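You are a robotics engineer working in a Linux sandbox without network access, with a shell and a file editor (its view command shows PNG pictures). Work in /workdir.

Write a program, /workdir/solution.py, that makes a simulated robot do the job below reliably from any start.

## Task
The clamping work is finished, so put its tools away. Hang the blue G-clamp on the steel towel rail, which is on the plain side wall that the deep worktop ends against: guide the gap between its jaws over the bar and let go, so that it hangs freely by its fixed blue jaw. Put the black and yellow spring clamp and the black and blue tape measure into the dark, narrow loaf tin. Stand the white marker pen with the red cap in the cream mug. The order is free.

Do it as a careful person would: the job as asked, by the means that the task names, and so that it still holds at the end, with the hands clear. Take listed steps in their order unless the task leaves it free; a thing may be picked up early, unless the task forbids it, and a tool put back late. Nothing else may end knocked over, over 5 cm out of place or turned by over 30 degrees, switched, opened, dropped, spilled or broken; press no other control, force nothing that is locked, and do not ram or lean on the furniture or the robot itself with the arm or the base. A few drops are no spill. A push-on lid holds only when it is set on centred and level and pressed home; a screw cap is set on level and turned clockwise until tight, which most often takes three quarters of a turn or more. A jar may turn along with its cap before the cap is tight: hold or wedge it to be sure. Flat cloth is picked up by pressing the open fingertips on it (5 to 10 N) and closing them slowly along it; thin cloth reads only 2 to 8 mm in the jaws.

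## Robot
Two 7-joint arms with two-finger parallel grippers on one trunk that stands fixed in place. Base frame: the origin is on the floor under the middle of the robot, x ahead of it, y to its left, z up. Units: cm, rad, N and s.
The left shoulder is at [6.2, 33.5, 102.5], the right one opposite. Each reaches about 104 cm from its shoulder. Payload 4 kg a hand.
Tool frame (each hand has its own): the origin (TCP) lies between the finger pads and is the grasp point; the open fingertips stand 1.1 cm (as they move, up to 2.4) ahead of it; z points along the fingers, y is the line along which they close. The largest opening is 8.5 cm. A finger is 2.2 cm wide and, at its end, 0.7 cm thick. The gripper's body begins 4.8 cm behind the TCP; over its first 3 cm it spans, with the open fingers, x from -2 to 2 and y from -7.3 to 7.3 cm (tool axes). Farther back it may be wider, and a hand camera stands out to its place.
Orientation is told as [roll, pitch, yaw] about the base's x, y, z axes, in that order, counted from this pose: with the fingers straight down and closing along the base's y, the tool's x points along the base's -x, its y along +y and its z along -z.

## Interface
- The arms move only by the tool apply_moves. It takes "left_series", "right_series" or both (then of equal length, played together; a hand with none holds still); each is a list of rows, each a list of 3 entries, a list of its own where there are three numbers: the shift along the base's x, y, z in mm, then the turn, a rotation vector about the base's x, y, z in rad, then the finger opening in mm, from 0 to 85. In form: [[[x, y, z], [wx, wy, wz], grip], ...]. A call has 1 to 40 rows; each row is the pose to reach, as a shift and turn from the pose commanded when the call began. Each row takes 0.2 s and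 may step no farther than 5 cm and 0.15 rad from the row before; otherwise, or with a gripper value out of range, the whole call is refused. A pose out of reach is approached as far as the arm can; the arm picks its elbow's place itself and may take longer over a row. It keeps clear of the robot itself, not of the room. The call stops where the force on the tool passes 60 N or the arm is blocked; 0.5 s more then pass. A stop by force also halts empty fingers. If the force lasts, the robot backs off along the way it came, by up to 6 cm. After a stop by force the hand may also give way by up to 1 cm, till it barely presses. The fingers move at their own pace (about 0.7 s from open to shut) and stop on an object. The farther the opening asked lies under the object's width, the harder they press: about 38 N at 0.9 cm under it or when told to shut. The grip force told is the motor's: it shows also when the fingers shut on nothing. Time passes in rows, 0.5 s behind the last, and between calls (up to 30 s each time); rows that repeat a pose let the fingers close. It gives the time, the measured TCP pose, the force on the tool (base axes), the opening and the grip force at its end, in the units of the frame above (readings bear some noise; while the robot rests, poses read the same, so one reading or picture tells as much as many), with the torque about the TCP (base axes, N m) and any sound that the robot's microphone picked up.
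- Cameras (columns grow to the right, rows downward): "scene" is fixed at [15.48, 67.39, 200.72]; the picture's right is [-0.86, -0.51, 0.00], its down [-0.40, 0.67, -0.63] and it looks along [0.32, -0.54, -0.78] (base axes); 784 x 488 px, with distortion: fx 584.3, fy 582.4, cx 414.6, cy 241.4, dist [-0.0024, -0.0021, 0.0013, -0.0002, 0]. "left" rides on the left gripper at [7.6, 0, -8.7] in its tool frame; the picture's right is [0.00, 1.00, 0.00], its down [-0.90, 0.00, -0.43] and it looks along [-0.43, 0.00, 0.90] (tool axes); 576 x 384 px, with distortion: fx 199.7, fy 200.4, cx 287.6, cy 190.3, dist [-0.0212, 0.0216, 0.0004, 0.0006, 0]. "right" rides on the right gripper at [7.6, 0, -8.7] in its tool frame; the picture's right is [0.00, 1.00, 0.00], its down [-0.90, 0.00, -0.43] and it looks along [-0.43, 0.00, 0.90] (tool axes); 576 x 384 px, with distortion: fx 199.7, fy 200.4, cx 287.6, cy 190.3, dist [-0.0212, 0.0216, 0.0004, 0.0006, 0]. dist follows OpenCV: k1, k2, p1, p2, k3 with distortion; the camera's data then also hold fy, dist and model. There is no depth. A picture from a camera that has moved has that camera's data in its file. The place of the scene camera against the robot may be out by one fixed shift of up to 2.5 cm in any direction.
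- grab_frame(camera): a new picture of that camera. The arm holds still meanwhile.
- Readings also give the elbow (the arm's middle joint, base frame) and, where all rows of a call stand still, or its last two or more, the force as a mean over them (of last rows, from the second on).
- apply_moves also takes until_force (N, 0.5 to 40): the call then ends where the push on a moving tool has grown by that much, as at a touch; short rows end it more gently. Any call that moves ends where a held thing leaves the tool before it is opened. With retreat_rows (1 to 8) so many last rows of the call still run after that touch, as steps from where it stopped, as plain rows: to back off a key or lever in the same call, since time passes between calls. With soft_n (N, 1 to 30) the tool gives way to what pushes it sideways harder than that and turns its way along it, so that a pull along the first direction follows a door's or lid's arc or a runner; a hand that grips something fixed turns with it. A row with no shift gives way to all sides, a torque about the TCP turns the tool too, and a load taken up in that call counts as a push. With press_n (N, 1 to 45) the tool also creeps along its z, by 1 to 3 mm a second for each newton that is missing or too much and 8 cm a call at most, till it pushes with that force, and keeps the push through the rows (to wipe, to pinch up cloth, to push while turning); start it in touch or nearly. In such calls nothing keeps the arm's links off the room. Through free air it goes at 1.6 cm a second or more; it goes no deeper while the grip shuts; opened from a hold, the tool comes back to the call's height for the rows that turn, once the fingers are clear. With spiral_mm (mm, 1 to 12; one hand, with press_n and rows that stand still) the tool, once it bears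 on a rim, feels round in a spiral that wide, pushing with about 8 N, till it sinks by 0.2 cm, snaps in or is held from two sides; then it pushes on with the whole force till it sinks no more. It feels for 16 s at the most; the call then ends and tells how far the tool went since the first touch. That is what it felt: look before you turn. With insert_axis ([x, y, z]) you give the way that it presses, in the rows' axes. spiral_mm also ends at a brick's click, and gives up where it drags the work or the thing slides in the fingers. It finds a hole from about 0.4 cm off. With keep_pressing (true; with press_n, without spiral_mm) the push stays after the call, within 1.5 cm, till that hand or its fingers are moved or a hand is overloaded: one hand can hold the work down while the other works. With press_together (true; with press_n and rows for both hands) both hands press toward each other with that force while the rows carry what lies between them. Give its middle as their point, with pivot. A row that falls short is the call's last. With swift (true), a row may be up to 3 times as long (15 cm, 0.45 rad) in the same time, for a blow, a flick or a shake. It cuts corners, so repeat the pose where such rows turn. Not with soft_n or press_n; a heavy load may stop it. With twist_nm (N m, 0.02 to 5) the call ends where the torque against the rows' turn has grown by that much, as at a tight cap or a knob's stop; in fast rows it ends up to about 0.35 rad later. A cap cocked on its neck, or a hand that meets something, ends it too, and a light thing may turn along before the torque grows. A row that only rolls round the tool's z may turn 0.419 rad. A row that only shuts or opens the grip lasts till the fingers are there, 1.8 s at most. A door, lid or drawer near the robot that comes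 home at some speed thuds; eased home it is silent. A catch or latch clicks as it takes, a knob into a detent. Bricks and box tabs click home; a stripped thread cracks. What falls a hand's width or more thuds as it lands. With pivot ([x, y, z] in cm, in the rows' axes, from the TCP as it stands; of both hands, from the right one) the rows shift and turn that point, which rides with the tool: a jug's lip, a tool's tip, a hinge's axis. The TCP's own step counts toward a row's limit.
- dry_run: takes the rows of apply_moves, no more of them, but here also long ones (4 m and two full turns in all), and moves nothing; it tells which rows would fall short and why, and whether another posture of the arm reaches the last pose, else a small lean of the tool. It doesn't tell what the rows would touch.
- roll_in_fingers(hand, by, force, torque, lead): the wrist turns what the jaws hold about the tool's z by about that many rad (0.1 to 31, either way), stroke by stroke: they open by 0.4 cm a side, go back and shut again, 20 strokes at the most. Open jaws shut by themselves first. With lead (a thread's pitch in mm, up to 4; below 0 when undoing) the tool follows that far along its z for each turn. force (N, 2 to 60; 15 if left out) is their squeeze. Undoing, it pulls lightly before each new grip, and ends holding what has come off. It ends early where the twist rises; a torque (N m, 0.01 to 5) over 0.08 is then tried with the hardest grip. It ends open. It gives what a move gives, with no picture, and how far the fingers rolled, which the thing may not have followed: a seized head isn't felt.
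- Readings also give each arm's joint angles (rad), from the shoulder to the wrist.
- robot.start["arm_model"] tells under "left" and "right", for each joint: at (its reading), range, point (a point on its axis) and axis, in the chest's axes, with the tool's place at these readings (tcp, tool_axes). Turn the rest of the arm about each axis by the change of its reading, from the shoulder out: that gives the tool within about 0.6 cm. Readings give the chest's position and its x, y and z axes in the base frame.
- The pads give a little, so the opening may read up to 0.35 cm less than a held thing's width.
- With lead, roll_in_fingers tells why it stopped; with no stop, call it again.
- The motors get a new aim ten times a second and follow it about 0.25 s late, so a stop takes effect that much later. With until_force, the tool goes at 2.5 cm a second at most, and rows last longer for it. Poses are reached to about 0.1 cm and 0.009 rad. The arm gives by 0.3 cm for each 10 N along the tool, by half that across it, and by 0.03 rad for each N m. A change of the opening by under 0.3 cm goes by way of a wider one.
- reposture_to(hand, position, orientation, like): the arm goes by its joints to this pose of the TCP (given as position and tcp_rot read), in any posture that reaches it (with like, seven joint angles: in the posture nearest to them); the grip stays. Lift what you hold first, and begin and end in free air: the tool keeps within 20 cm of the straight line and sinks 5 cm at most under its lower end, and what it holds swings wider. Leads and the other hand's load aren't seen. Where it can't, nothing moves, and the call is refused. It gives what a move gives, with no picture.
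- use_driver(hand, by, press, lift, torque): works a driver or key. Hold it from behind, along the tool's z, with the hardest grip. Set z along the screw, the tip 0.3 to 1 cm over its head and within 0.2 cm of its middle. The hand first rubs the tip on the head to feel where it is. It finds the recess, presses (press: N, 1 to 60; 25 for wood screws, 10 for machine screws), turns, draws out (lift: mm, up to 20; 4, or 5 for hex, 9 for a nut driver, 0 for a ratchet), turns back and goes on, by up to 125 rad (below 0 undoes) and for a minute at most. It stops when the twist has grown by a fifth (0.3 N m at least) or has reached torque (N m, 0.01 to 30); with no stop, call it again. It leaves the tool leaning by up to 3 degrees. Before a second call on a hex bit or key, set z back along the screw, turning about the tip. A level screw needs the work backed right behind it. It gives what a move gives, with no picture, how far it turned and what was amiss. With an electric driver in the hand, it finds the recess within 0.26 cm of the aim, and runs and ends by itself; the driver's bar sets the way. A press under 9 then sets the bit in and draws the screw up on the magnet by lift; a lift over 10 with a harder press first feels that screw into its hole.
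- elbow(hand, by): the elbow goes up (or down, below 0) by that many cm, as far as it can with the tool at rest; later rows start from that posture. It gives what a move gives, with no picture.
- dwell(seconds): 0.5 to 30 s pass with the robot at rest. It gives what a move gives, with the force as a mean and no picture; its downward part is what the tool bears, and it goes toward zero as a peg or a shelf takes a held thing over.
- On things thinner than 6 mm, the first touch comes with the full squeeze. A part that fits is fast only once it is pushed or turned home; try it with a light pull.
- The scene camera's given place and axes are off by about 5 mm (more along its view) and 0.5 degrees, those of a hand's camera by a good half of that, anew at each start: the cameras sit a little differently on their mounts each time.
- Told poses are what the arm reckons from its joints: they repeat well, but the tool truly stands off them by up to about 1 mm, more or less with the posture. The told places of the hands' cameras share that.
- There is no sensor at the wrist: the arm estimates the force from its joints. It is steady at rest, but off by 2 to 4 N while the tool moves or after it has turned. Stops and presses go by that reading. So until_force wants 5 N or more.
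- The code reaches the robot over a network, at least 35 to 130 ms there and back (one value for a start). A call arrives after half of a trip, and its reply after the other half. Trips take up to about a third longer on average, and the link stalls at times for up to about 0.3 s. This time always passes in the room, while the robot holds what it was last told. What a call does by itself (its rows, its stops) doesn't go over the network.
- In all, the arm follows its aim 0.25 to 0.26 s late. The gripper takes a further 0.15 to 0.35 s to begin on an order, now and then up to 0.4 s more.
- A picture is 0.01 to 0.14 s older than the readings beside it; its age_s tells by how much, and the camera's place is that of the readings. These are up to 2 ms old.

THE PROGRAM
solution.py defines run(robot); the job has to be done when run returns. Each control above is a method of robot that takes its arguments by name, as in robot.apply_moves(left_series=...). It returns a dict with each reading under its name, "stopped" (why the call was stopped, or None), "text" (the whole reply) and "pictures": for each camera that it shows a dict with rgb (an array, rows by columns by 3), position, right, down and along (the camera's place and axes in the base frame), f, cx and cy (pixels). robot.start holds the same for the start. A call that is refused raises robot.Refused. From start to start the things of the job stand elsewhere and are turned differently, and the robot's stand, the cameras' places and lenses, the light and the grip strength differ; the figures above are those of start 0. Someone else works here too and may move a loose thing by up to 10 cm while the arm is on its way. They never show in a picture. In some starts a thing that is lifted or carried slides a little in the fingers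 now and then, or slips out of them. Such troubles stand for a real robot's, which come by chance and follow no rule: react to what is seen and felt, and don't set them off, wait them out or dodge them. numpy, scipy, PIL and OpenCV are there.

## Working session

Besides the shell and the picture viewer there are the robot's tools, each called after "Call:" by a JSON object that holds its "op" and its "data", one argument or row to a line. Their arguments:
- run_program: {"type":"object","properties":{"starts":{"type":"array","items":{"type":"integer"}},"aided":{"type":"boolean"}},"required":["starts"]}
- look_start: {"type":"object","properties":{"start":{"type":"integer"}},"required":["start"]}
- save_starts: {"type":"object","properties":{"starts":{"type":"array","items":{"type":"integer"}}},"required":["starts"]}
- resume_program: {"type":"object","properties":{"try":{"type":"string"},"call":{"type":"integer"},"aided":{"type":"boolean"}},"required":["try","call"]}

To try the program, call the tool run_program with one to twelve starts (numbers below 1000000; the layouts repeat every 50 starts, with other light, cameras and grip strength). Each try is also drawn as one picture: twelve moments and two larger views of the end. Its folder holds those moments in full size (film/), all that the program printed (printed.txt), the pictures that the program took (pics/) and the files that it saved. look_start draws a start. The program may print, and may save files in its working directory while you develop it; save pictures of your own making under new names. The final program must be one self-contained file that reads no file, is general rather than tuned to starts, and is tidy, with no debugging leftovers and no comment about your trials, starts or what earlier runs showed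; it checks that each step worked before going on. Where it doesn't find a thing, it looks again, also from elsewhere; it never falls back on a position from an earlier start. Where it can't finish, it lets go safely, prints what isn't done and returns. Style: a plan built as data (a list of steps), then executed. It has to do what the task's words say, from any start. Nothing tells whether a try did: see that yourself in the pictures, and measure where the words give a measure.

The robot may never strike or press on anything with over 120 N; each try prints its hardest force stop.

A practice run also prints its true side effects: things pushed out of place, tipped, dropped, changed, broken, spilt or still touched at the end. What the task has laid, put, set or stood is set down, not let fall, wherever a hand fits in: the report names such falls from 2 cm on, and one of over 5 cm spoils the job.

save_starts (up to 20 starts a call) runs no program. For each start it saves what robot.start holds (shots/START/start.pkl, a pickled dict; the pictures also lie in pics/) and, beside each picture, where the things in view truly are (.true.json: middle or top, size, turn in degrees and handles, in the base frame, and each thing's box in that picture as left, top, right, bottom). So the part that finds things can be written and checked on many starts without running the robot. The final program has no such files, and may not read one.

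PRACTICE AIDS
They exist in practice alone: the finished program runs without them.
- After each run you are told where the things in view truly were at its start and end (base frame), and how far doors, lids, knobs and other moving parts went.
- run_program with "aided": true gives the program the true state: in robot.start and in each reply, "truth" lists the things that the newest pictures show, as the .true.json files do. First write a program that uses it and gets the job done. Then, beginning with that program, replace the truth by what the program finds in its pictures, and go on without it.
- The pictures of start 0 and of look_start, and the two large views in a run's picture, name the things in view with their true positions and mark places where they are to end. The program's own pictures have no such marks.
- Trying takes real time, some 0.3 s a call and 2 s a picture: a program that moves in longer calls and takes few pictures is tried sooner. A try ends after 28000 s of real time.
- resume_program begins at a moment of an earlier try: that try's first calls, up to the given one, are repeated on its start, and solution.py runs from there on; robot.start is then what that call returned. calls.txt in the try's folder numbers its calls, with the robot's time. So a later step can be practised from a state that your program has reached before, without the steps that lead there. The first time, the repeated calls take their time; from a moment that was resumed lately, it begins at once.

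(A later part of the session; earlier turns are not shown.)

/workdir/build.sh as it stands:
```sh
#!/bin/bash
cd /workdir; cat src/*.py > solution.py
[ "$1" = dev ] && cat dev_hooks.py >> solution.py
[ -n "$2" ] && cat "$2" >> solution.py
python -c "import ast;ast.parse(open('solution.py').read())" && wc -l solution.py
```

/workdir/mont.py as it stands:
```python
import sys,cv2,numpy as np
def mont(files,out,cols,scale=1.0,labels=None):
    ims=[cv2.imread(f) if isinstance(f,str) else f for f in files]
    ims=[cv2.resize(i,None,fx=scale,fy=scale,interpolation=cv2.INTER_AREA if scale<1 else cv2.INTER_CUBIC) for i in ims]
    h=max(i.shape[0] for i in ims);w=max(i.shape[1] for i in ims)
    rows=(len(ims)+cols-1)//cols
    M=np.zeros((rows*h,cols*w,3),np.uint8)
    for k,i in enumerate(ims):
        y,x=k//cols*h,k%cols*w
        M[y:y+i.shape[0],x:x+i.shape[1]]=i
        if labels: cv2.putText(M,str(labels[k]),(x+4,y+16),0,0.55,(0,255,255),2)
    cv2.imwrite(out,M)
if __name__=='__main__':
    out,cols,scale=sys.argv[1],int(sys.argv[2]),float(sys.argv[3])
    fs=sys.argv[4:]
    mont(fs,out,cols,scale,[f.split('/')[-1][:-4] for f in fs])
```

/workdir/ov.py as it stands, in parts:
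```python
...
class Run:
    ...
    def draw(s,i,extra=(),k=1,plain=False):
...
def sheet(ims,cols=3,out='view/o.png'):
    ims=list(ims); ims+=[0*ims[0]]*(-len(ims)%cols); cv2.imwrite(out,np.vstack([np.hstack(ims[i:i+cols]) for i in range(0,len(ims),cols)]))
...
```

```bash
cd /workdir; cat src/d_vision.py; cat dev_hooks.py; cat tr.sh; cat ov.py
```

```text
# ------------------------------------------------------------------- vision

COLOUR_WEIGHTS = {"blue": 1.0, "yellow": 1.0, "red": 1.0, "red-dot": 1.0, "cream": 1.0,
                  "dark": 0.6, "hollow": 0.6, "shaded": 0.5, "steel": 0.4, "white": 0.3}


class Picture:
    """A camera picture as hue and lightness, with the distance at which the robot blocks each pixel."""

    def __init__(self, data, robot_balls):
        self.eye = np.array(data["position"], float)
        self.axes = np.array([data["right"], data["down"], data["along"]], float).T
        self.focal = np.array([data["f"], data.get("fy", data["f"])])
        self.centre = np.array([data["cx"], data["cy"]])
        self.lens = data.get("dist", np.zeros(5))
        logs = np.log(cv2.GaussianBlur(np.asarray(data["rgb"], np.float32), (0, 0), 0.7) + 6)
        self.light = logs.mean(axis=2)
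        hue = logs[..., :2] - logs[..., 1:]
        hue -= np.median(hue[self.light > np.median(self.light)], axis=0)
        self.cover = self._cover(robot_balls)
        self.layers = np.dstack([hue, self.light, self.cover])

    def _cover(self, balls):
        rows, columns = self.light.shape
        rays = self.rays(np.dstack(np.meshgrid(np.arange(1.5, columns, 4), np.arange(1.5, rows, 4))))
        cover = np.full(rays.shape[:2], 999, np.float32)
        for centre, radius in zip(balls[:, :3] - self.eye, balls[:, 3]):
            distance = np.linalg.norm(centre)
            if distance > radius + 2:
                hit = rays @ centre > np.sqrt(distance ** 2 - radius ** 2)
                cover[hit] = np.minimum(cover[hit], distance - radius)
        return cv2.resize(cover, (columns, rows), interpolation=cv2.INTER_NEAREST)

    def rays(self, pixels):
        plane = (pixels - self.centre) / self.focal
        return unit(plane @ self.axes[:, :2].T + self.axes[:, 2])

    def pixels(self, points):
        local = ((points - self.eye) @ self.axes).astype(np.float32)
        depth = np.maximum(local[..., 2], 1e-3)
        x, y = np.clip(local[..., 0] / depth, -3, 3), np.clip(local[..., 1] / depth, -3, 3)
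        k1, k2, p1, p2, k3 = map(float, self.lens)
        r = np.minimum(x * x + y * y, 3.5)
        scale = 1 + r * (k1 + r * (k2 + r * k3))
        u = (x * scale + 2 * p1 * x * y + p2 * (r + 2 * x * x)) * float(self.focal[0]) + float(self.centre[0])
        v = (y * scale + 2 * p2 * x * y + p1 * (r + 2 * y * y)) * float(self.focal[1]) + float(self.centre[1])
        return np.where(local[..., 2] > 1, u, np.float32(-9)), v

    def sample(self, layers, points):
        """The layers' values where a grid of points appears; zero outside the picture."""
        return cv2.remap(layers, *self.pixels(points), cv2.INTER_LINEAR)


def colour_maps(reddish, yellowish, light, glint, sparkle):
    """How surely each pixel shows each colour, from 0 to 1.

    light is relative to the wider surroundings and glint to the nearest ones; sparkle is fine contrast.
    """
    blue = ramp(-yellowish - 0.5 * reddish, 0.10, 0.30)
    yellow = ramp(yellowish - np.maximum(reddish - 0.2, 0), 0.20, 0.50)
    red = ramp(reddish - 0.7 * np.maximum(yellowish, 0), 0.15, 0.50)
    cream = ramp(yellowish, 0.03, 0.11) * ramp(reddish - 0.4 * yellowish, 0.14, 0.06)
    plain = 1 - np.maximum(np.maximum(blue, yellow), red)
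    dark = plain * ramp(light, -0.35, -0.85)
    return {"blue": blue, "yellow": yellow, "red": red, "red-dot": red, "cream": cream,
            "shaded": cream * ramp(light, -0.15, -0.5), "dark": dark, "hollow": dark,
            "white": plain * ramp(glint, 0.0, 0.08), "steel": plain * ramp(sparkle, 0.015, 0.06)}


@dataclass
class Sighting:
    """match: how well the visible share of the thing has its colours; outline: how well its edges fit."""
    pose: np.ndarray = None
    match: float = 0.0
    visible: float = 0.0
    outline: float = 0.0

    @property
    def merit(self):
        return self.match * self.visible + min(self.match, 0.15) * (1 - self.visible)

    @property
    def rank(self):
        return self.merit + self.outline


class Patch:
    """The part of a picture that falls on a square plane, made ready to compare with one shape."""

    def __init__(self, picture, shape, plane, half, scale, others):
        self.shape, self.plane, self.scale, self.middle = shape, plane, scale, int(half * scale)
        self.to_plane = inverse(plane)
        self.eye = carry(self.to_plane, picture.eye[None])[0]
        self.offsets = np.arange(-self.middle, self.middle + 1) / scale
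        points = plane[:3, 3] + self.offsets[None, :, None] * plane[:3, 0] + self.offsets[:, None, None] * plane[:3, 1]
        reddish, yellowish, light, cover = np.moveaxis(picture.sample(picture.layers, points), -1, 0)
        free = cover > np.linalg.norm(points - picture.eye, axis=-1) + 3
        light = np.where(free, light - np.percentile(light[free], 75), 0) if free.any() else 0 * light
        maps = colour_maps(reddish, yellowish, light, light - self._blur(light, 1.2),
                           self._blur(abs(light - self._blur(light, 0.4)), 0.25))
        shown = np.dstack([maps[colour] for colour in shape.colours]).astype(np.float32)
        telling = np.array([COLOUR_WEIGHTS[colour] == 1 for colour in shape.colours])
        self.known = free[..., None] | (telling & (shown > 0.5))
        for neighbour, pose in others:
            outline = cv2.dilate(self.draw(pose, neighbour).max(axis=2), np.ones((3, 3))) > 0
            nearer = np.linalg.norm(pose[:3, 3] - picture.eye) < np.linalg.norm(plane[:3, 3] - picture.eye) + 4
            if nearer and not (neighbour.walls and neighbour.parts[0].box.at(pose).distance(plane[:3, 3]) < 0):
                self.known[outline] &= telling & (shown[outline] > 0.5)
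            self.known[outline] &= [colour.replace("hollow", "dark") not in neighbour.colours for colour in shape.colours]
        self.shown = np.where(self.known, shown, 0).astype(np.float32)
        self.weights = np.array([COLOUR_WEIGHTS[colour] for colour in shape.colours], np.float32)
        by_light = [colour in ("dark", "hollow") for colour in shape.colours]
        relief = (np.where(by_light, -3 * light[..., None], self.shown) * self.known).astype(np.float32)
        relief -= self._blur(relief, 0.6) / np.maximum(self._blur(self.known.astype(np.float32), 0.6), 1e-3)
        self.gain = (self.known * self.weights * (self.shown - 0.5 + relief)).astype(np.float32)

    def _blur(self, layers, width):
        return cv2.GaussianBlur(layers, (0, 0), width * self.scale).reshape(layers.shape)

    def draw(self, pose, shape=None):
        """One layer for each of the shape's colours, set where the camera would see it."""
        shape, local = shape or self.shape, self.to_plane @ pose
        rays = carry(local, shape.corners) - self.eye
        reach = abs(self.eye[2]) / np.maximum(-np.sign(self.eye[2]) * rays[:, 2], 0.5)
        spots = (((self.eye[:2] + rays[:, :2] * reach[:, None]) * self.scale + self.middle) * 16).astype(np.int32)
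        canvas = np.zeros((len(self.offsets), len(self.offsets), len(shape.colours)), np.float32)
        for i in np.argsort(-np.linalg.norm(carry(local, shape.middles) - self.eye, axis=1)):
            hull = cv2.convexHull(spots[shape.spans[i]:shape.spans[i + 1]])
            cv2.fillConvexPoly(canvas, hull, shape.paints[i], shift=4)
        return canvas

    def fit(self, pose):
        """Area by which the picture bears a pose out."""
        return float(np.vdot(self.draw(pose), self.gain)) / self.scale ** 2

    def _ring(self, canvas):
        layer = canvas[..., self.shape.colours.index(self.shape.key)]
        inner, outer = (cv2.dilate(layer, cv2.getStructuringElement(cv2.MORPH_ELLIPSE, (size, size)))
                        for size in (2 * int(width * self.scale) + 1 for width in (0.8, 2.8)))
        return outer - inner

    def judge(self, pose):
        """The sighting of the thing at a pose."""
        canvas, key = self.draw(pose), self.shape.colours.index(self.shape.key)
        visible = (canvas * self.known).sum(axis=(0, 1))
        matched = (canvas * self.shown).sum(axis=(0, 1)) / (visible + 0.1 * self.scale ** 2)
        ring = self._ring(canvas) * self.known[..., key]
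        spill = (ring * self.shown[..., key]).sum() / (ring.sum() + 1)
        match = min(matched[key], np.average(matched, weights=self.weights * (visible > 0) + 1e-6)) - spill
        areas = canvas.sum(axis=(0, 1)) + 1
        return Sighting(pose, match, np.average(visible / areas, weights=self.weights),
                        np.vdot(canvas, self.gain) / (areas @ self.weights))

    def sweep(self, pose):
        """A rough match for the pose shifted to each pixel of the plane."""
        canvas, key = self.draw(pose), self.shape.colours.index(self.shape.key)
        ring = self._ring(canvas)
        areas = canvas.sum(axis=(0, 1))
        weights = self.weights * (areas > 3 * self.scale ** 2)
        stencil = canvas / (areas + 1) * weights / (weights.sum() + 0.01)
        stencil[..., key] -= ring / (ring.sum() + 1)
        rows, columns = np.nonzero(stencil.any(axis=2))
        top, left = rows.min(initial=self.middle), columns.min(initial=self.middle)
        stencil = stencil[top:rows.max(initial=self.middle) + 1, left:columns.max(initial=self.middle) + 1]
        shown = np.where(self.known, self.shown, np.float32(0.25))
        return sum(cv2.filter2D(shown[..., i], -1, stencil[..., i], anchor=(int(self.middle - left), int(self.middle - top)))
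                   for i in range(len(self.weights)))


def polish(score, pose, frame, freedoms, step=0.7, lever=6.0):
    """Climbs to the best pose nearby; freedoms index the frame's three shifts and three turns."""
    def moved(amounts):
        motion = np.zeros(6)
        motion[freedoms] = amounts
        change = shift(motion[:3])
        change[:3, :3] = cv2.Rodrigues(motion[3:] / lever)[0]
        return frame @ change @ inverse(frame) @ pose

    best = np.zeros(len(freedoms))
    for size in (step, -step / 2):
        simplex = best + size * np.eye(len(best) + 1, len(best), -1)
        best = minimize(lambda amounts: -score(moved(amounts)), best, method="Nelder-Mead",
                        options={"initial_simplex": simplex, "xatol": 0.06, "fatol": np.inf}).x
    return moved(best)


def close_patch(picture, shape, poses, others):
    """A patch that faces the camera and takes in the thing at a pose, or at each of several."""
    places = carry(poses, shape.centre[None]).reshape(-1, 3)
    middle = places.mean(axis=0)
    half = shape.radius + 4 + np.linalg.norm(places - middle, axis=1).max()
    return Patch(picture, shape, facing(middle, middle - picture.eye, picture.axes[:, 0]), half, min(5.0, 100 / half), others)


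def settle(shape, picture, pose, others):
    """Fits a thing that rests on a level surface near a given pose."""
    patch = close_patch(picture, shape, pose, others)
    return patch.judge(polish(patch.fit, pose, shift(pose[:3, 3]), [0, 1, 5]))


def prop_up(shape, picture, sighting, others):
    """The sighting, or a clearly better one in which the thing leans on something, its lowest corner on the worktop."""
    if sighting.visible < 0.5:
        return sighting
    middle = carry(sighting.pose, shape.centre[None])[0]
    patch, sight = close_patch(picture, shape, sighting.pose, others), unit(picture.eye - middle)

    def grounded(pose):
        return shift(sight * (WORKTOP - carry(pose, shape.corners)[:, 2].min()) / max(sight[2], 0.3)) @ pose

    def score(pose):
        return patch.fit(grounded(pose)) - 2 * np.linalg.norm(pose[2, :3] - sighting.pose[2, :3]) ** 2

    seeds = about(middle, 0.35 * np.array([0 * X, X, -X, Y, -Y])) @ sighting.pose
    best = patch.judge(grounded(max((polish(score, seed, shift(middle), [0, 1, 3, 4, 5]) for seed in seeds), key=score)))
    return best if best.rank > sighting.rank + 0.06 and np.linalg.norm((best.pose - sighting.pose)[2, :3]) > 0.25 else sighting


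def guesses(shape, picture, place, reach, others, level):
    """Rough matches (score, pose) for a thing that rests within reach of a place."""
    plane = shift(place[0], place[1], level + carry(shape.rests[0], shape.centre[None])[0, 2])
    patch = Patch(picture, shape, plane, reach + shape.radius + 3, min(2.5, 22 / shape.radius), others)
    if patch.shown[..., shape.colours.index(shape.key)].max() < 0.5:
        return
    yaws = np.radians(np.arange(0, 180 if shape.symmetric else 360, 12))
    poses = np.array([flat(place[0], place[1], yaw, level) @ rest for rest in shape.rests for yaw in yaws])
    scores = np.array([patch.sweep(pose) for pose in poses])
    xs, ys = np.meshgrid(patch.offsets, patch.offsets)
    scores[:, np.maximum(abs(xs), abs(ys)) > reach] = -9
    for _ in range(5):
        index, row, column = np.unravel_index(scores.argmax(), scores.shape)
        x, y = xs[row, column], ys[row, column]
        yield scores[index, row, column], shift(x, y, 0) @ poses[index]
        alike = apart(poses, poses[index])[1] < 0.7
        scores[alike[:, None, None] & (np.hypot(xs - x, ys - y) < shape.radius / 2)] = -9


def seek(shape, picture, places, reach, others, level=WORKTOP):
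    """The best match for a thing that rests near one of the places, if anything there has its colour."""
    rough = sorted((guess for place in places for guess in guesses(shape, picture, place, reach, others, level)),
                   key=lambda guess: -guess[0])
    sightings = [settle(shape, picture, pose, others) for score, pose in rough[:8] if score > rough[0][0] - 0.25]
    return max(sightings, key=lambda sighting: sighting.rank, default=Sighting())


# ===== development hooks (not part of the final program) =====
import pickle as _pickle, time as _time, functools as _ft
np.set_printoptions(precision=2, suppress=True, linewidth=200)
_D = dict(n=0, log=open("trace.txt", "w"), recs=[], job=None)
def _say(*a):
    t = _D["job"].rig.readings.get("time_s", 0) if _D["job"] else 0
    print("%6.1f" % t, "%3d" % _time.process_time(), *a, file=_D["log"], flush=True)
def _ps(P):
    return "None" if P is None else "(%.1f %.1f %.1f y%d)" % (*P[:3, 3], np.degrees(yaw_of(P)))
def _ss(s):
    return "%s m%.2f v%.2f o%.2f" % (_ps(s.pose), s.match, s.visible, s.outline)
def _hook(cls, name, after=None, before=None):
    f = getattr(cls, name)
    @_ft.wraps(f)
    def g(self, *a, **k):
        if before: before(self, *a, **k)
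        r = f(self, *a, **k)
        try:
            if after: after(self, r, *a, **k)
        except Exception as e: _say("hook error", name, repr(e))
        return r
    setattr(cls, name, g)
def _state(job):
    return dict(poses=dict(job.scene.poses), homes=dict(job.scene.homes), rail=job.scene.rail, shift=job.rig.scene_shift.copy(),
                loads={h: (l.name, l.pose.copy()) for h, l in job.rig.loads.items()}, bites={h: l.bite for h, l in job.rig.loads.items()},
                readings={k: v for k, v in job.rig.readings.items() if k not in ("pictures", "arm_model", "text")})
def _dump():
    _pickle.dump(_D["recs"], open("recs.pkl", "wb"))
def _looked(rig, picture, camera, **k):
    if _D["recs"]: _D["recs"][-1]["after"] = _state(_D["job"])
    picture.tag = "#%d%s" % (len(_D["recs"]), camera[0])
    _D["recs"].append(dict(camera=camera, before=_state(_D["job"]), options=k, truth=_D.get("truth")))
    _say("look", picture.tag, picture.eye.round(0)); _dump()
class _Spy:
    def __init__(s, robot): s._r = robot
    def __getattr__(s, n): return getattr(s._r, n)
    def reposture_to(s, **k):
        try: return s._r.reposture_to(**k)
        except s._r.Refused:
            rig = _D["job"].rig; _say("REFUSED", k["hand"], "from", rig.joints(k["hand"]).tolist(), "to", np.round(k["like"], 2).tolist(), "other", rig.joints(other(k["hand"])).tolist()); raise
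    def dwell(s, **k):
        _say("   dwell after:", (_D["job"].rig.readings.get("stopped") or "")[:200]); return s._r.dwell(**k)
    def grab_frame(s, **k):
        r = s._r.grab_frame(**k); _D["truth"] = r.get("truth"); return r
_hook(Job, "__init__", before=lambda s, robot: None, after=lambda s, r, robot: (_D.update(job=s), _pickle.dump({k: v for k, v in robot.start.items() if k != "pictures"}, open("start.pkl", "wb"))))
_hook(Rig, "look", _looked)
def _called(rig, r, control, **k):
    h = k.get("hand") or ("left" if "left_series" in k else "right")
    _say("  ", control[:6], h[0], _ps(rig.tool(h)), "w%.2f/%d" % (rig.opening(h), rig.readings[h + "_gripper_force"]), "F", rig.force(h).round(0), (rig.readings.get("stopped") or "")[:90],
         rig.readings.get("sound") or rig.readings.get("sounds") or "")
_hook(Rig, "_call", _called)
_hook(Eyes, "spot", lambda e, r, name, p, *a: _say("   spot", p.tag, name, _ss(r), "d%.2f" % (displacement(SHAPES[name], e.scene.poses[name], r.pose))))
_hook(Eyes, "scan", lambda e, r, p, pl: _say("   scan", p.tag, *[n[:2] + _ps(P) for n, P in e.scene.poses.items()]))
_hook(Eyes, "confirm", lambda e, r, name, ps, t: _say("   confirm", *[p.tag for p in ps], name, r))
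def _hold(G):
    g = inverse(G); return "at%s z%s y%s" % ((g[:3, 3] + 1.5 * g[:3, 2]).round(1), g[:3, 2].round(2), g[:3, 1].round(2))
_hook(Eyes, "fit_load", lambda e, r, h, ps: _say("   fit_load", *[p.tag for p in ps], "d%.2f" % displacement(SHAPES[e.rig.loads[h].name], _D["was"], e.rig.loads[h].pose), _hold(e.rig.loads[h].pose)), before=lambda e, h, ps: _D.update(was=e.rig.loads[h].pose))
_hook(Eyes, "add_rail_view", lambda e, r, p, afresh: _say("   rail", p.tag, r, _ps(e.scene.rail), max(_D.pop("sups", [[0]]), key=sum)))
_hook(Eyes, "at_home", lambda e, r, n, h, p: _say("   at_home", p.tag, n, r, _ps(e.scene.poses.get(n)), _D.get("judged")))
_hook(Patch, "judge", lambda s, r, pose: _D.update(judged=_ss(r)))
_fr = fit_rail
def fit_rail(views, pose):
    r = _fr(views, pose); _D.setdefault("sups", []).append(np.round(r[1], 2)); return r
def _st(s):
    return "None" if not s else "%s c%.1f lean%d w%.1f" % (s.hand, s.cost, np.degrees(np.arccos(np.clip(-s.keys[min(3, len(s.keys) - 1)][2, 2], -1, 1))), s.width)
_hook(Planner, "pick", lambda p, r, n, *a: _say("   best grasp", n, _st(r[0])))
_hook(Planner, "approach", lambda p, r, n, *a: _say("PICK", n, _st(r[0]), _hold(r[1].pose), 'bite%.2f' % r[1].bite) if r[1] else
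      _say("TURN" if r[0].width > 0 else "DRAG", n, _st(r[0]), "from", _ps(p.scene.poses[n]), "to", _ps(r[0].keys[-2] @ inverse(r[0].keys[2]) @ p.scene.poses[n]), "tip", (inverse(p.scene.poses[n]) @ r[0].keys[2] @ shift(0, 0, fingertip(0)))[:3, 3].round(1)))
_hook(Planner, "place", lambda p, r, h, home, *a: _say("PLACE", home, _st(r), _ps(r.keys[3] @ p.rig.loads[h].pose) if r else ""))
_hook(Planner, "handover", lambda p, r, *a, **k: _say("HANDOVER", _hold(r[2].pose) if r else None))
_hook(Planner, "viewpoint", lambda p, r, h, *a, **k: _say("   viewpoint", h, _st(r)))
_hook(Job, "carry_out", before=lambda j, step: _say("=====", step.title), after=lambda j, r, step: _say("=====", r))
_print = print
def print(*a, **k):
    _print(*a, **k)
    if "file" not in k:
        _say("!!!!!", *a)
        import sys, traceback
        if sys.exc_info()[0] and not issubclass(sys.exc_info()[0], Setback): _say("BUG", traceback.format_exc())
_run = run
def run(robot):
    try:
        _run(_Spy(robot))
    finally:
        if _D["recs"]: _D["recs"][-1]["after"] = _state(_D["job"])
        _dump()
        _print("sim time %.0f" % _D["job"].rig.readings["time_s"], "pictures", len(_D["recs"]))
#!/bin/bash
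# tr.sh run [from] [to]
grep -v "viewpoint\|  spot\| look #\|scan #" $( [ -d runs/$1 ] && echo runs/$1 || echo runs/$1*)/trace.txt | awk -v a=${2:-0} -v b=${3:-9999} '$1>=a && $1<=b' | cut -c1-200 | awk '/repost/{n++; last=$0; next} {if(n){print last, "x" n; n=0} print}' | sed 's/  */ /g; s/apply_/mv/'
from lib import *
import os
class Run:
    def __init__(s,r):
        s.dir=sorted(glob.glob(f'/workdir/runs/{r}') or glob.glob(f'/workdir/runs/{r}*'))[-1]; s.recs=pickle.load(open(s.dir+'/recs.pkl','rb')); s.start=pickle.load(open(s.dir+'/start.pkl','rb'))
        fs=sorted(f for f in os.listdir(s.dir+'/pics') if f.endswith('png') and not f.startswith('000'))
        fs.sort(key=lambda f:int(f.split('_')[0]))
        calls=[l.split() for l in open(s.dir+'/calls.txt')]
        by={}
        for f in fs: by.setdefault(int(f.split('_')[0]),[]).append(f)
        s.files=[]; k=0; keys=sorted(by)
        for rec in s.recs:
            while not (len(by[keys[k]])==1 and rec['camera'] in by[keys[k]][0] and s._near(by[keys[k]][0],rec)): k+=1
            s.files.append(s.dir+'/pics/'+by[keys[k]][0]); k+=1
    def _near(s,f,rec):
        if rec['camera']=='scene': return True
        c=json.load(open(s.dir+'/pics/'+f[:-4]+'.json')); return np.linalg.norm((toolpose(rec['before']['readings'],rec['camera'])@CAMERA_IN_TOOL)[:3,3]-c['position'])<1.5
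    def data(s,i):
        c=pic(s.files[i])
        return c
    def job(s,i,when='before'):
        st=s.recs[i][when]; me=s
        class R:
            Refused=RuntimeError; start=s.start; idx=i
            def grab_frame(r,camera): return {'pictures':{camera:me.data(r.idx)}}
        j=Job(R()); j.rig.readings.update(st['readings']); j.scene.poses=dict(st['poses']); j.scene.last_seen=dict(st['poses']); j.scene.taken_from=dict(st['poses']); j.scene.homes=dict(st['homes']); j.rig.scene_shift=st['shift']
        if st['rail'] is not None: j.scene.set_rail(st['rail'])
        j.rig.loads={h:Load(n,P.copy(),st.get('bites',{}).get(h,0.8)) for h,(n,P) in st['loads'].items()}
        for h,l in j.rig.loads.items(): j.scene.taken_from.setdefault(l.name,None)
        return j
    def picture(s,j,i):
        j.rig.robot.idx=i; p=j.rig.look(s.recs[i]['camera'],**s.recs[i]['options']); p.tag=str(i); return p
    def draw(s,i,extra=(),k=1,plain=False):
        rec=s.recs[i]; c=s.data(i); items=[]
        if rec['camera']=='scene': c['position']=c['position']+rec['before']['shift']
        nxt=i
        while nxt+1<len(s.recs) and s.recs[nxt+1]['before']['readings']['time_s']==rec['before']['readings']['time_s'] and s.recs[nxt+1]['camera']!=rec['camera'] and nxt==i: nxt+=1
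        for st,col in ((rec['before'],(0,0,255)),(s.recs[nxt].get('after',rec['before']),(0,255,0))):
            if plain: break
            items+=[(n,P,col) for n,P in st['poses'].items()]
            items+=[(n,toolpose(rec['before']['readings'],h)@P,col) for h,(n,P) in st['loads'].items() if h in rec['before']['loads']]
        im=overlay(c,items+list(extra),k)
        R=rec.get('after',rec['before'])['rail']
        if R is not None and not plain:
            W=carry(R,RAIL_LINE); W=W[(W-c['position'])@c['along']>2]
            for u,v in np.clip(proj(c,W),-999,2999): cv2.circle(im,(int(u*k),int(v*k)),2,(0,255,255),-1)
        cv2.putText(im,'%d%s'%(i,rec['camera'][0]),(4,18),0,.6,(255,255,255),2); return cv2.resize(im,(576*k,384*k))
def sheet(ims,cols=3,out='view/o.png'):
    ims=list(ims); ims+=[0*ims[0]]*(-len(ims)%cols); cv2.imwrite(out,np.vstack([np.hstack(ims[i:i+cols]) for i in range(0,len(ims),cols)]))
if __name__=='__main__':
    r=Run(sys.argv[1]); ids=list(map(int,sys.argv[2:])); sheet([r.draw(i) for i in ids],3 if len(ids)>4 else 2)
```

```bash
cd /workdir; for s in 120 133; do echo == $s; grep -n -i "tin" runs/032_start$s/trace.txt | cut -c1-220 | head -40; done
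```

```text
== 120
36:  61.7  39    spot #5l loaf tin (69.8 41.6 90.0 y134) m0.87 v1.00 o0.50 d1.38
41:  61.7  40    spot #5l loaf tin (69.8 41.6 90.0 y134) m0.85 v1.00 o0.50 d1.38
52:  67.7  41    spot #6l loaf tin (76.9 40.1 90.0 y71) m0.77 v0.15 o0.06 d21.34
63:  74.2  44    spot #7l loaf tin (70.0 41.3 90.0 y135) m0.81 v1.00 o0.48 d0.54
66:  74.2  44 ===== put the spring clamp into the loaf tin
76:  90.3  50    spot #8l loaf tin (69.5 41.4 90.0 y135) m0.68 v0.76 o0.28 d0.62
83:  96.9  51 !!!!! put the spring clamp into the loaf tin: the spring clamp is no longer where it was
96: 102.5  52    spot #10l loaf tin (69.7 41.7 90.0 y133) m0.74 v1.00 o0.41 d0.74
104: 111.2  58    spot #11l loaf tin (69.8 41.9 90.0 y135) m0.66 v0.56 o0.20 d0.62
117: 126.8  59 PLACE loaf tin left c3.7 lean27 w1.6 (71.9 39.4 93.1 y-40)
126: 139.3  61    spot #15r loaf tin (70.4 42.0 90.0 y135) m0.75 v1.00 o0.44 d1.16
127: 139.3  61    confirm #14l #15r loaf tin True
128: 139.3  61 PLACE loaf tin left c4.5 lean29 w1.6 (68.0 43.4 94.1 y-40)
133: 142.0  62    spot #17r loaf tin (70.4 42.0 90.0 y135) m0.73 v1.00 o0.44 d1.16
134: 142.0  62    confirm #16l #17r loaf tin True
135: 142.0  62 PLACE loaf tin left c3.6 lean29 w1.6 (68.0 43.4 94.1 y-40)
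141: 154.0  63    spot #19r loaf tin (70.5 42.0 90.0 y136) m0.80 v0.65 o0.34 d1.45
142: 154.0  63    confirm #18l #19r loaf tin True
152: 163.5  64    spot #20l loaf tin (70.0 42.0 90.0 y135) m0.81 v1.00 o0.45 d0.85
156: 163.5  64 ===== put the tape measure into the loaf tin
168: 187.8  72    spot #21l loaf tin (70.5 49.6 90.0 y43) m0.59 v0.90 o0.24 d24.30
181: 204.9  75 PLACE loaf tin left c2.2 lean26 w3.2 (75.7 54.5 94.4 y-46)
191: 218.2  77    spot #25r loaf tin (71.1 49.0 90.0 y-140) m0.56 v1.00 o0.28 d1.64
192: 218.2  77    confirm #24l #25r loaf tin True
193: 218.2  78 PLACE loaf tin left c2.3 lean23 w3.2 (75.7 54.5 94.8 y-46)
199: 230.3  78 !!!!! put the tape measure into the loaf tin: the left hand met something 3.4 cm before its aim
205: 235.3  79    spot #26l loaf tin (70.7 41.8 90.0 y135) m0.77 v0.63 o0.25 d24.19
208: 235.3  79    spot #26l loaf tin (70.7 41.8 90.0 y135) m0.77 v0.63 o0.25 d24.19
215: 242.4  80    spot #27r loaf tin (70.6 42.0 90.0 y135) m0.74 v1.00 o0.44 d0.20
219: 242.4  81    spot #27r loaf tin (70.6 42.0 90.0 y135) m0.74 v1.00 o0.44 d0.20
225: 249.2  83 PLACE loaf tin left c2.0 lean26 w3.2 (75.3 36.5 93.8 y-134)
234: 262.4  84    spot #30r loaf tin (70.7 41.4 90.0 y134) m0.72 v1.00 o0.35 d0.84
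235: 262.4  84    confirm #29l #30r loaf tin True
236: 262.4  86 PLACE loaf tin left c0.8 lean28 w3.2 (75.3 36.5 93.8 y-134)
244: 277.0  86    confirm #31l #32r loaf tin None
246: 277.0  86    spot #33s loaf tin (70.3 41.8 90.0 y136) m0.77 v0.70 o0.34 d0.60
247: 277.0  86    confirm #33s loaf tin True
256: 286.1  87    spot #34l loaf tin (70.3 41.6 90.0 y135) m0.78 v1.00 o0.42 d0.59
313: 352.6  96    spot #42l loaf tin (70.5 41.6 90.0 y136) m0.78 v0.99 o0.41 d0.33
== 133
36:  62.5  39    spot #5l loaf tin (69.9 41.9 90.0 y134) m0.84 v0.98 o0.49 d2.67
42:  62.5  40    spot #5l loaf tin (69.9 41.8 90.0 y134) m0.86 v0.99 o0.50 d2.62
51:  66.6  41    spot #6l loaf tin (69.8 41.8 90.0 y135) m0.87 v0.84 o0.44 d0.21
54:  66.6  41 ===== put the spring clamp into the loaf tin
64:  80.1  46    spot #7l loaf tin (69.6 41.4 90.0 y137) m0.69 v0.58 o0.20 d0.96
75:  97.0  47 !!!!! put the spring clamp into the loaf tin: the spring clamp left the fingers
84: 101.9  48    spot #9l loaf tin (69.9 41.8 90.0 y134) m0.77 v1.00 o0.49 d0.12
94: 106.2  50    spot #10l loaf tin (69.9 41.9 90.0 y134) m0.79 v1.00 o0.47 d0.08
108: 112.5  55    spot #12l loaf tin (70.0 41.9 90.0 y134) m0.79 v0.90 o0.37 d0.25
119: 133.5  63    spot #13l loaf tin (69.5 42.1 90.0 y135) m0.67 v0.63 o0.17 d0.72
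133: 149.1  65 PLACE loaf tin left c4.7 lean32 w1.6 (68.8 44.0 93.2 y127)
145: 168.9  68    spot #17r loaf tin (70.1 41.5 90.0 y133) m0.84 v0.96 o0.46 d0.51
146: 168.9  68    confirm #16l #17r loaf tin True
147: 168.9  68 PLACE loaf tin left c2.8 lean32 w1.6 (68.8 44.0 93.2 y127)
154: 181.4  68    confirm #18l #19r loaf tin None
156: 181.4  68    confirm #20s loaf tin None
167: 190.9  70    spot #21l loaf tin (70.0 41.8 90.0 y134) m0.83 v1.00 o0.46 d0.20
171: 190.9  71 ===== put the tape measure into the loaf tin
180: 207.0  79    spot #22l loaf tin (69.1 40.7 90.0 y127) m0.74 v0.87 o0.38 d3.24
193: 224.0  82 PLACE loaf tin left c3.0 lean28 w3.2 (72.9 34.6 94.4 y-142)
202: 239.3  84    spot #26r loaf tin (70.4 41.4 90.0 y132) m0.80 v0.74 o0.33 d2.67
203: 239.3  84    confirm #25l #26r loaf tin True
204: 239.3  86 PLACE loaf tin left c1.6 lean24 w3.2 (72.9 34.6 94.4 y-142)
210: 245.9  87    spot #28r loaf tin (70.3 41.6 90.0 y132) m0.80 v0.81 o0.37 d2.67
211: 245.9  87    confirm #27l #28r loaf tin True
212: 245.9  89 PLACE loaf tin left c1.2 lean24 w3.2 (72.9 34.6 94.4 y-142)
216: 253.6  89 !!!!! put the tape measure into the loaf tin: the left hand met something 1.6 cm before its aim
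222: 257.4  90    spot #29l loaf tin (70.1 42.1 90.0 y133) m0.82 v1.00 o0.47 d3.16
226: 257.4  90    spot #29l loaf tin (70.1 42.1 90.0 y133) m0.82 v1.00 o0.47 d3.16
232: 264.4  93 PLACE loaf tin left c1.8 lean24 w3.2 (74.1 36.0 94.4 y-136)
241: 276.2  95    spot #32r loaf tin (70.3 41.6 90.0 y132) m0.73 v0.95 o0.37 d0.70
242: 276.2  95    confirm #31l #32r loaf tin True
243: 276.2  96 PLACE loaf tin left c0.8 lean23 w3.2 (74.1 36.0 94.4 y-136)
251: 291.3  96    spot #34r loaf tin (70.2 41.6 90.0 y132) m0.79 v0.57 o0.28 d0.77
252: 291.3  96    confirm #33l #34r loaf tin True
262: 299.9  98    spot #35l loaf tin (70.1 42.1 90.0 y133) m0.81 v1.00 o0.45 d0.04
323: 379.0 108    spot #43l loaf tin (69.6 49.9 90.0 y42) m0.74 v0.50 o0.17 d24.34
362: 435.4 123    spot #48l loaf tin (70.2 42.1 90.0 y132) m0.69 v0.81 o0.34 d0.16
375: 448.2 130    spot #50l loaf tin (70.1 42.2 90.0 y133) m0.82 v1.00 o0.45 d0.06
395: 469.0 143    spot #53l loaf tin (70.3 50.2 90.0 y41) m0.70 v0.73 o0.26 d24.25
```

```bash
cd /workdir; ./build.sh dev; cat lib.py | head -60; cat > tq.py <<'EOF'
from ov import *
ims=[]
for r,ids in (('032_start120',[21]),('032_start133',[22,43,53])):
    R=Run(r)
    for i in ids: ims.append(R.draw(i))
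sheet(ims,2)
EOF
python tq.py
```

```text
2486 solution.py
import glob,time,sys
for f in sorted(glob.glob('/workdir/src/*.py')): exec(compile(open(f).read(),f,'exec'))
from dev import *
from mont import mont
np.set_printoptions(precision=2,suppress=True,linewidth=200)
def toolpose(d,h):
    P=shift(d[h+'_position']); P[:3,:3]=Rotation.from_euler('xyz',d[h+'_tcp_rot']).as_matrix(); return P@FINGERS_DOWN
def arms_of(d): return {h:Arm(d['arm_model'][h],np.array(d['chest position'])) for h in HANDS}
def balls_of(d,arms): return np.vstack([np.vstack([arms[h].balls(np.array(d[h+'_joint angles'])),carry_balls(toolpose(d,h),hand_outline(d[h+'_gripper_width']))]) for h in HANDS])
def overlay(c,items,k=2,cover=None):
    c=dict(c); c.update(f=c['f']*k,fy=c['fy']*k,cx=c['cx']*k+(k-1)/2,cy=c['cy']*k+(k-1)/2); im=cv2.resize(c['rgb'][...,::-1],None,fx=k,fy=k,interpolation=cv2.INTER_CUBIC)
    for n,P,col in items:
        S=SHAPES[n]; L=np.zeros(im.shape[:2],np.uint8); W=carry(P,S.corners)
        if ((W-c['position'])@c['along']).min()<1: continue
        uv=np.clip(proj(c,W),-5000,5000); dep=np.linalg.norm(carry(P,S.middles)-c['position'],axis=1)
        for i in np.argsort(-dep):
            cl=S.parts[i].colour
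            cv2.fillConvexPoly(L,cv2.convexHull((uv[S.spans[i]:S.spans[i+1]]*16).astype(np.int32)),1+S.colours.index(cl.split()[-1]) if cl else 9,shift=4)
        im[cv2.morphologyEx(L,cv2.MORPH_GRADIENT,np.ones((2,2)))>0]=col
    if cover is not None:
        L=cv2.resize((cover<900).astype(np.uint8),im.shape[1::-1],interpolation=0); im[cv2.morphologyEx(L,cv2.MORPH_GRADIENT,np.ones((2,2)))>0]=(255,0,255)
    return im
def perr(n,P,Q):
    a=np.degrees(apart(P,Q)[1])
    if SHAPES[n].symmetric: a=min(a,180-a)
    return P[:2,3]-Q[:2,3],a
```

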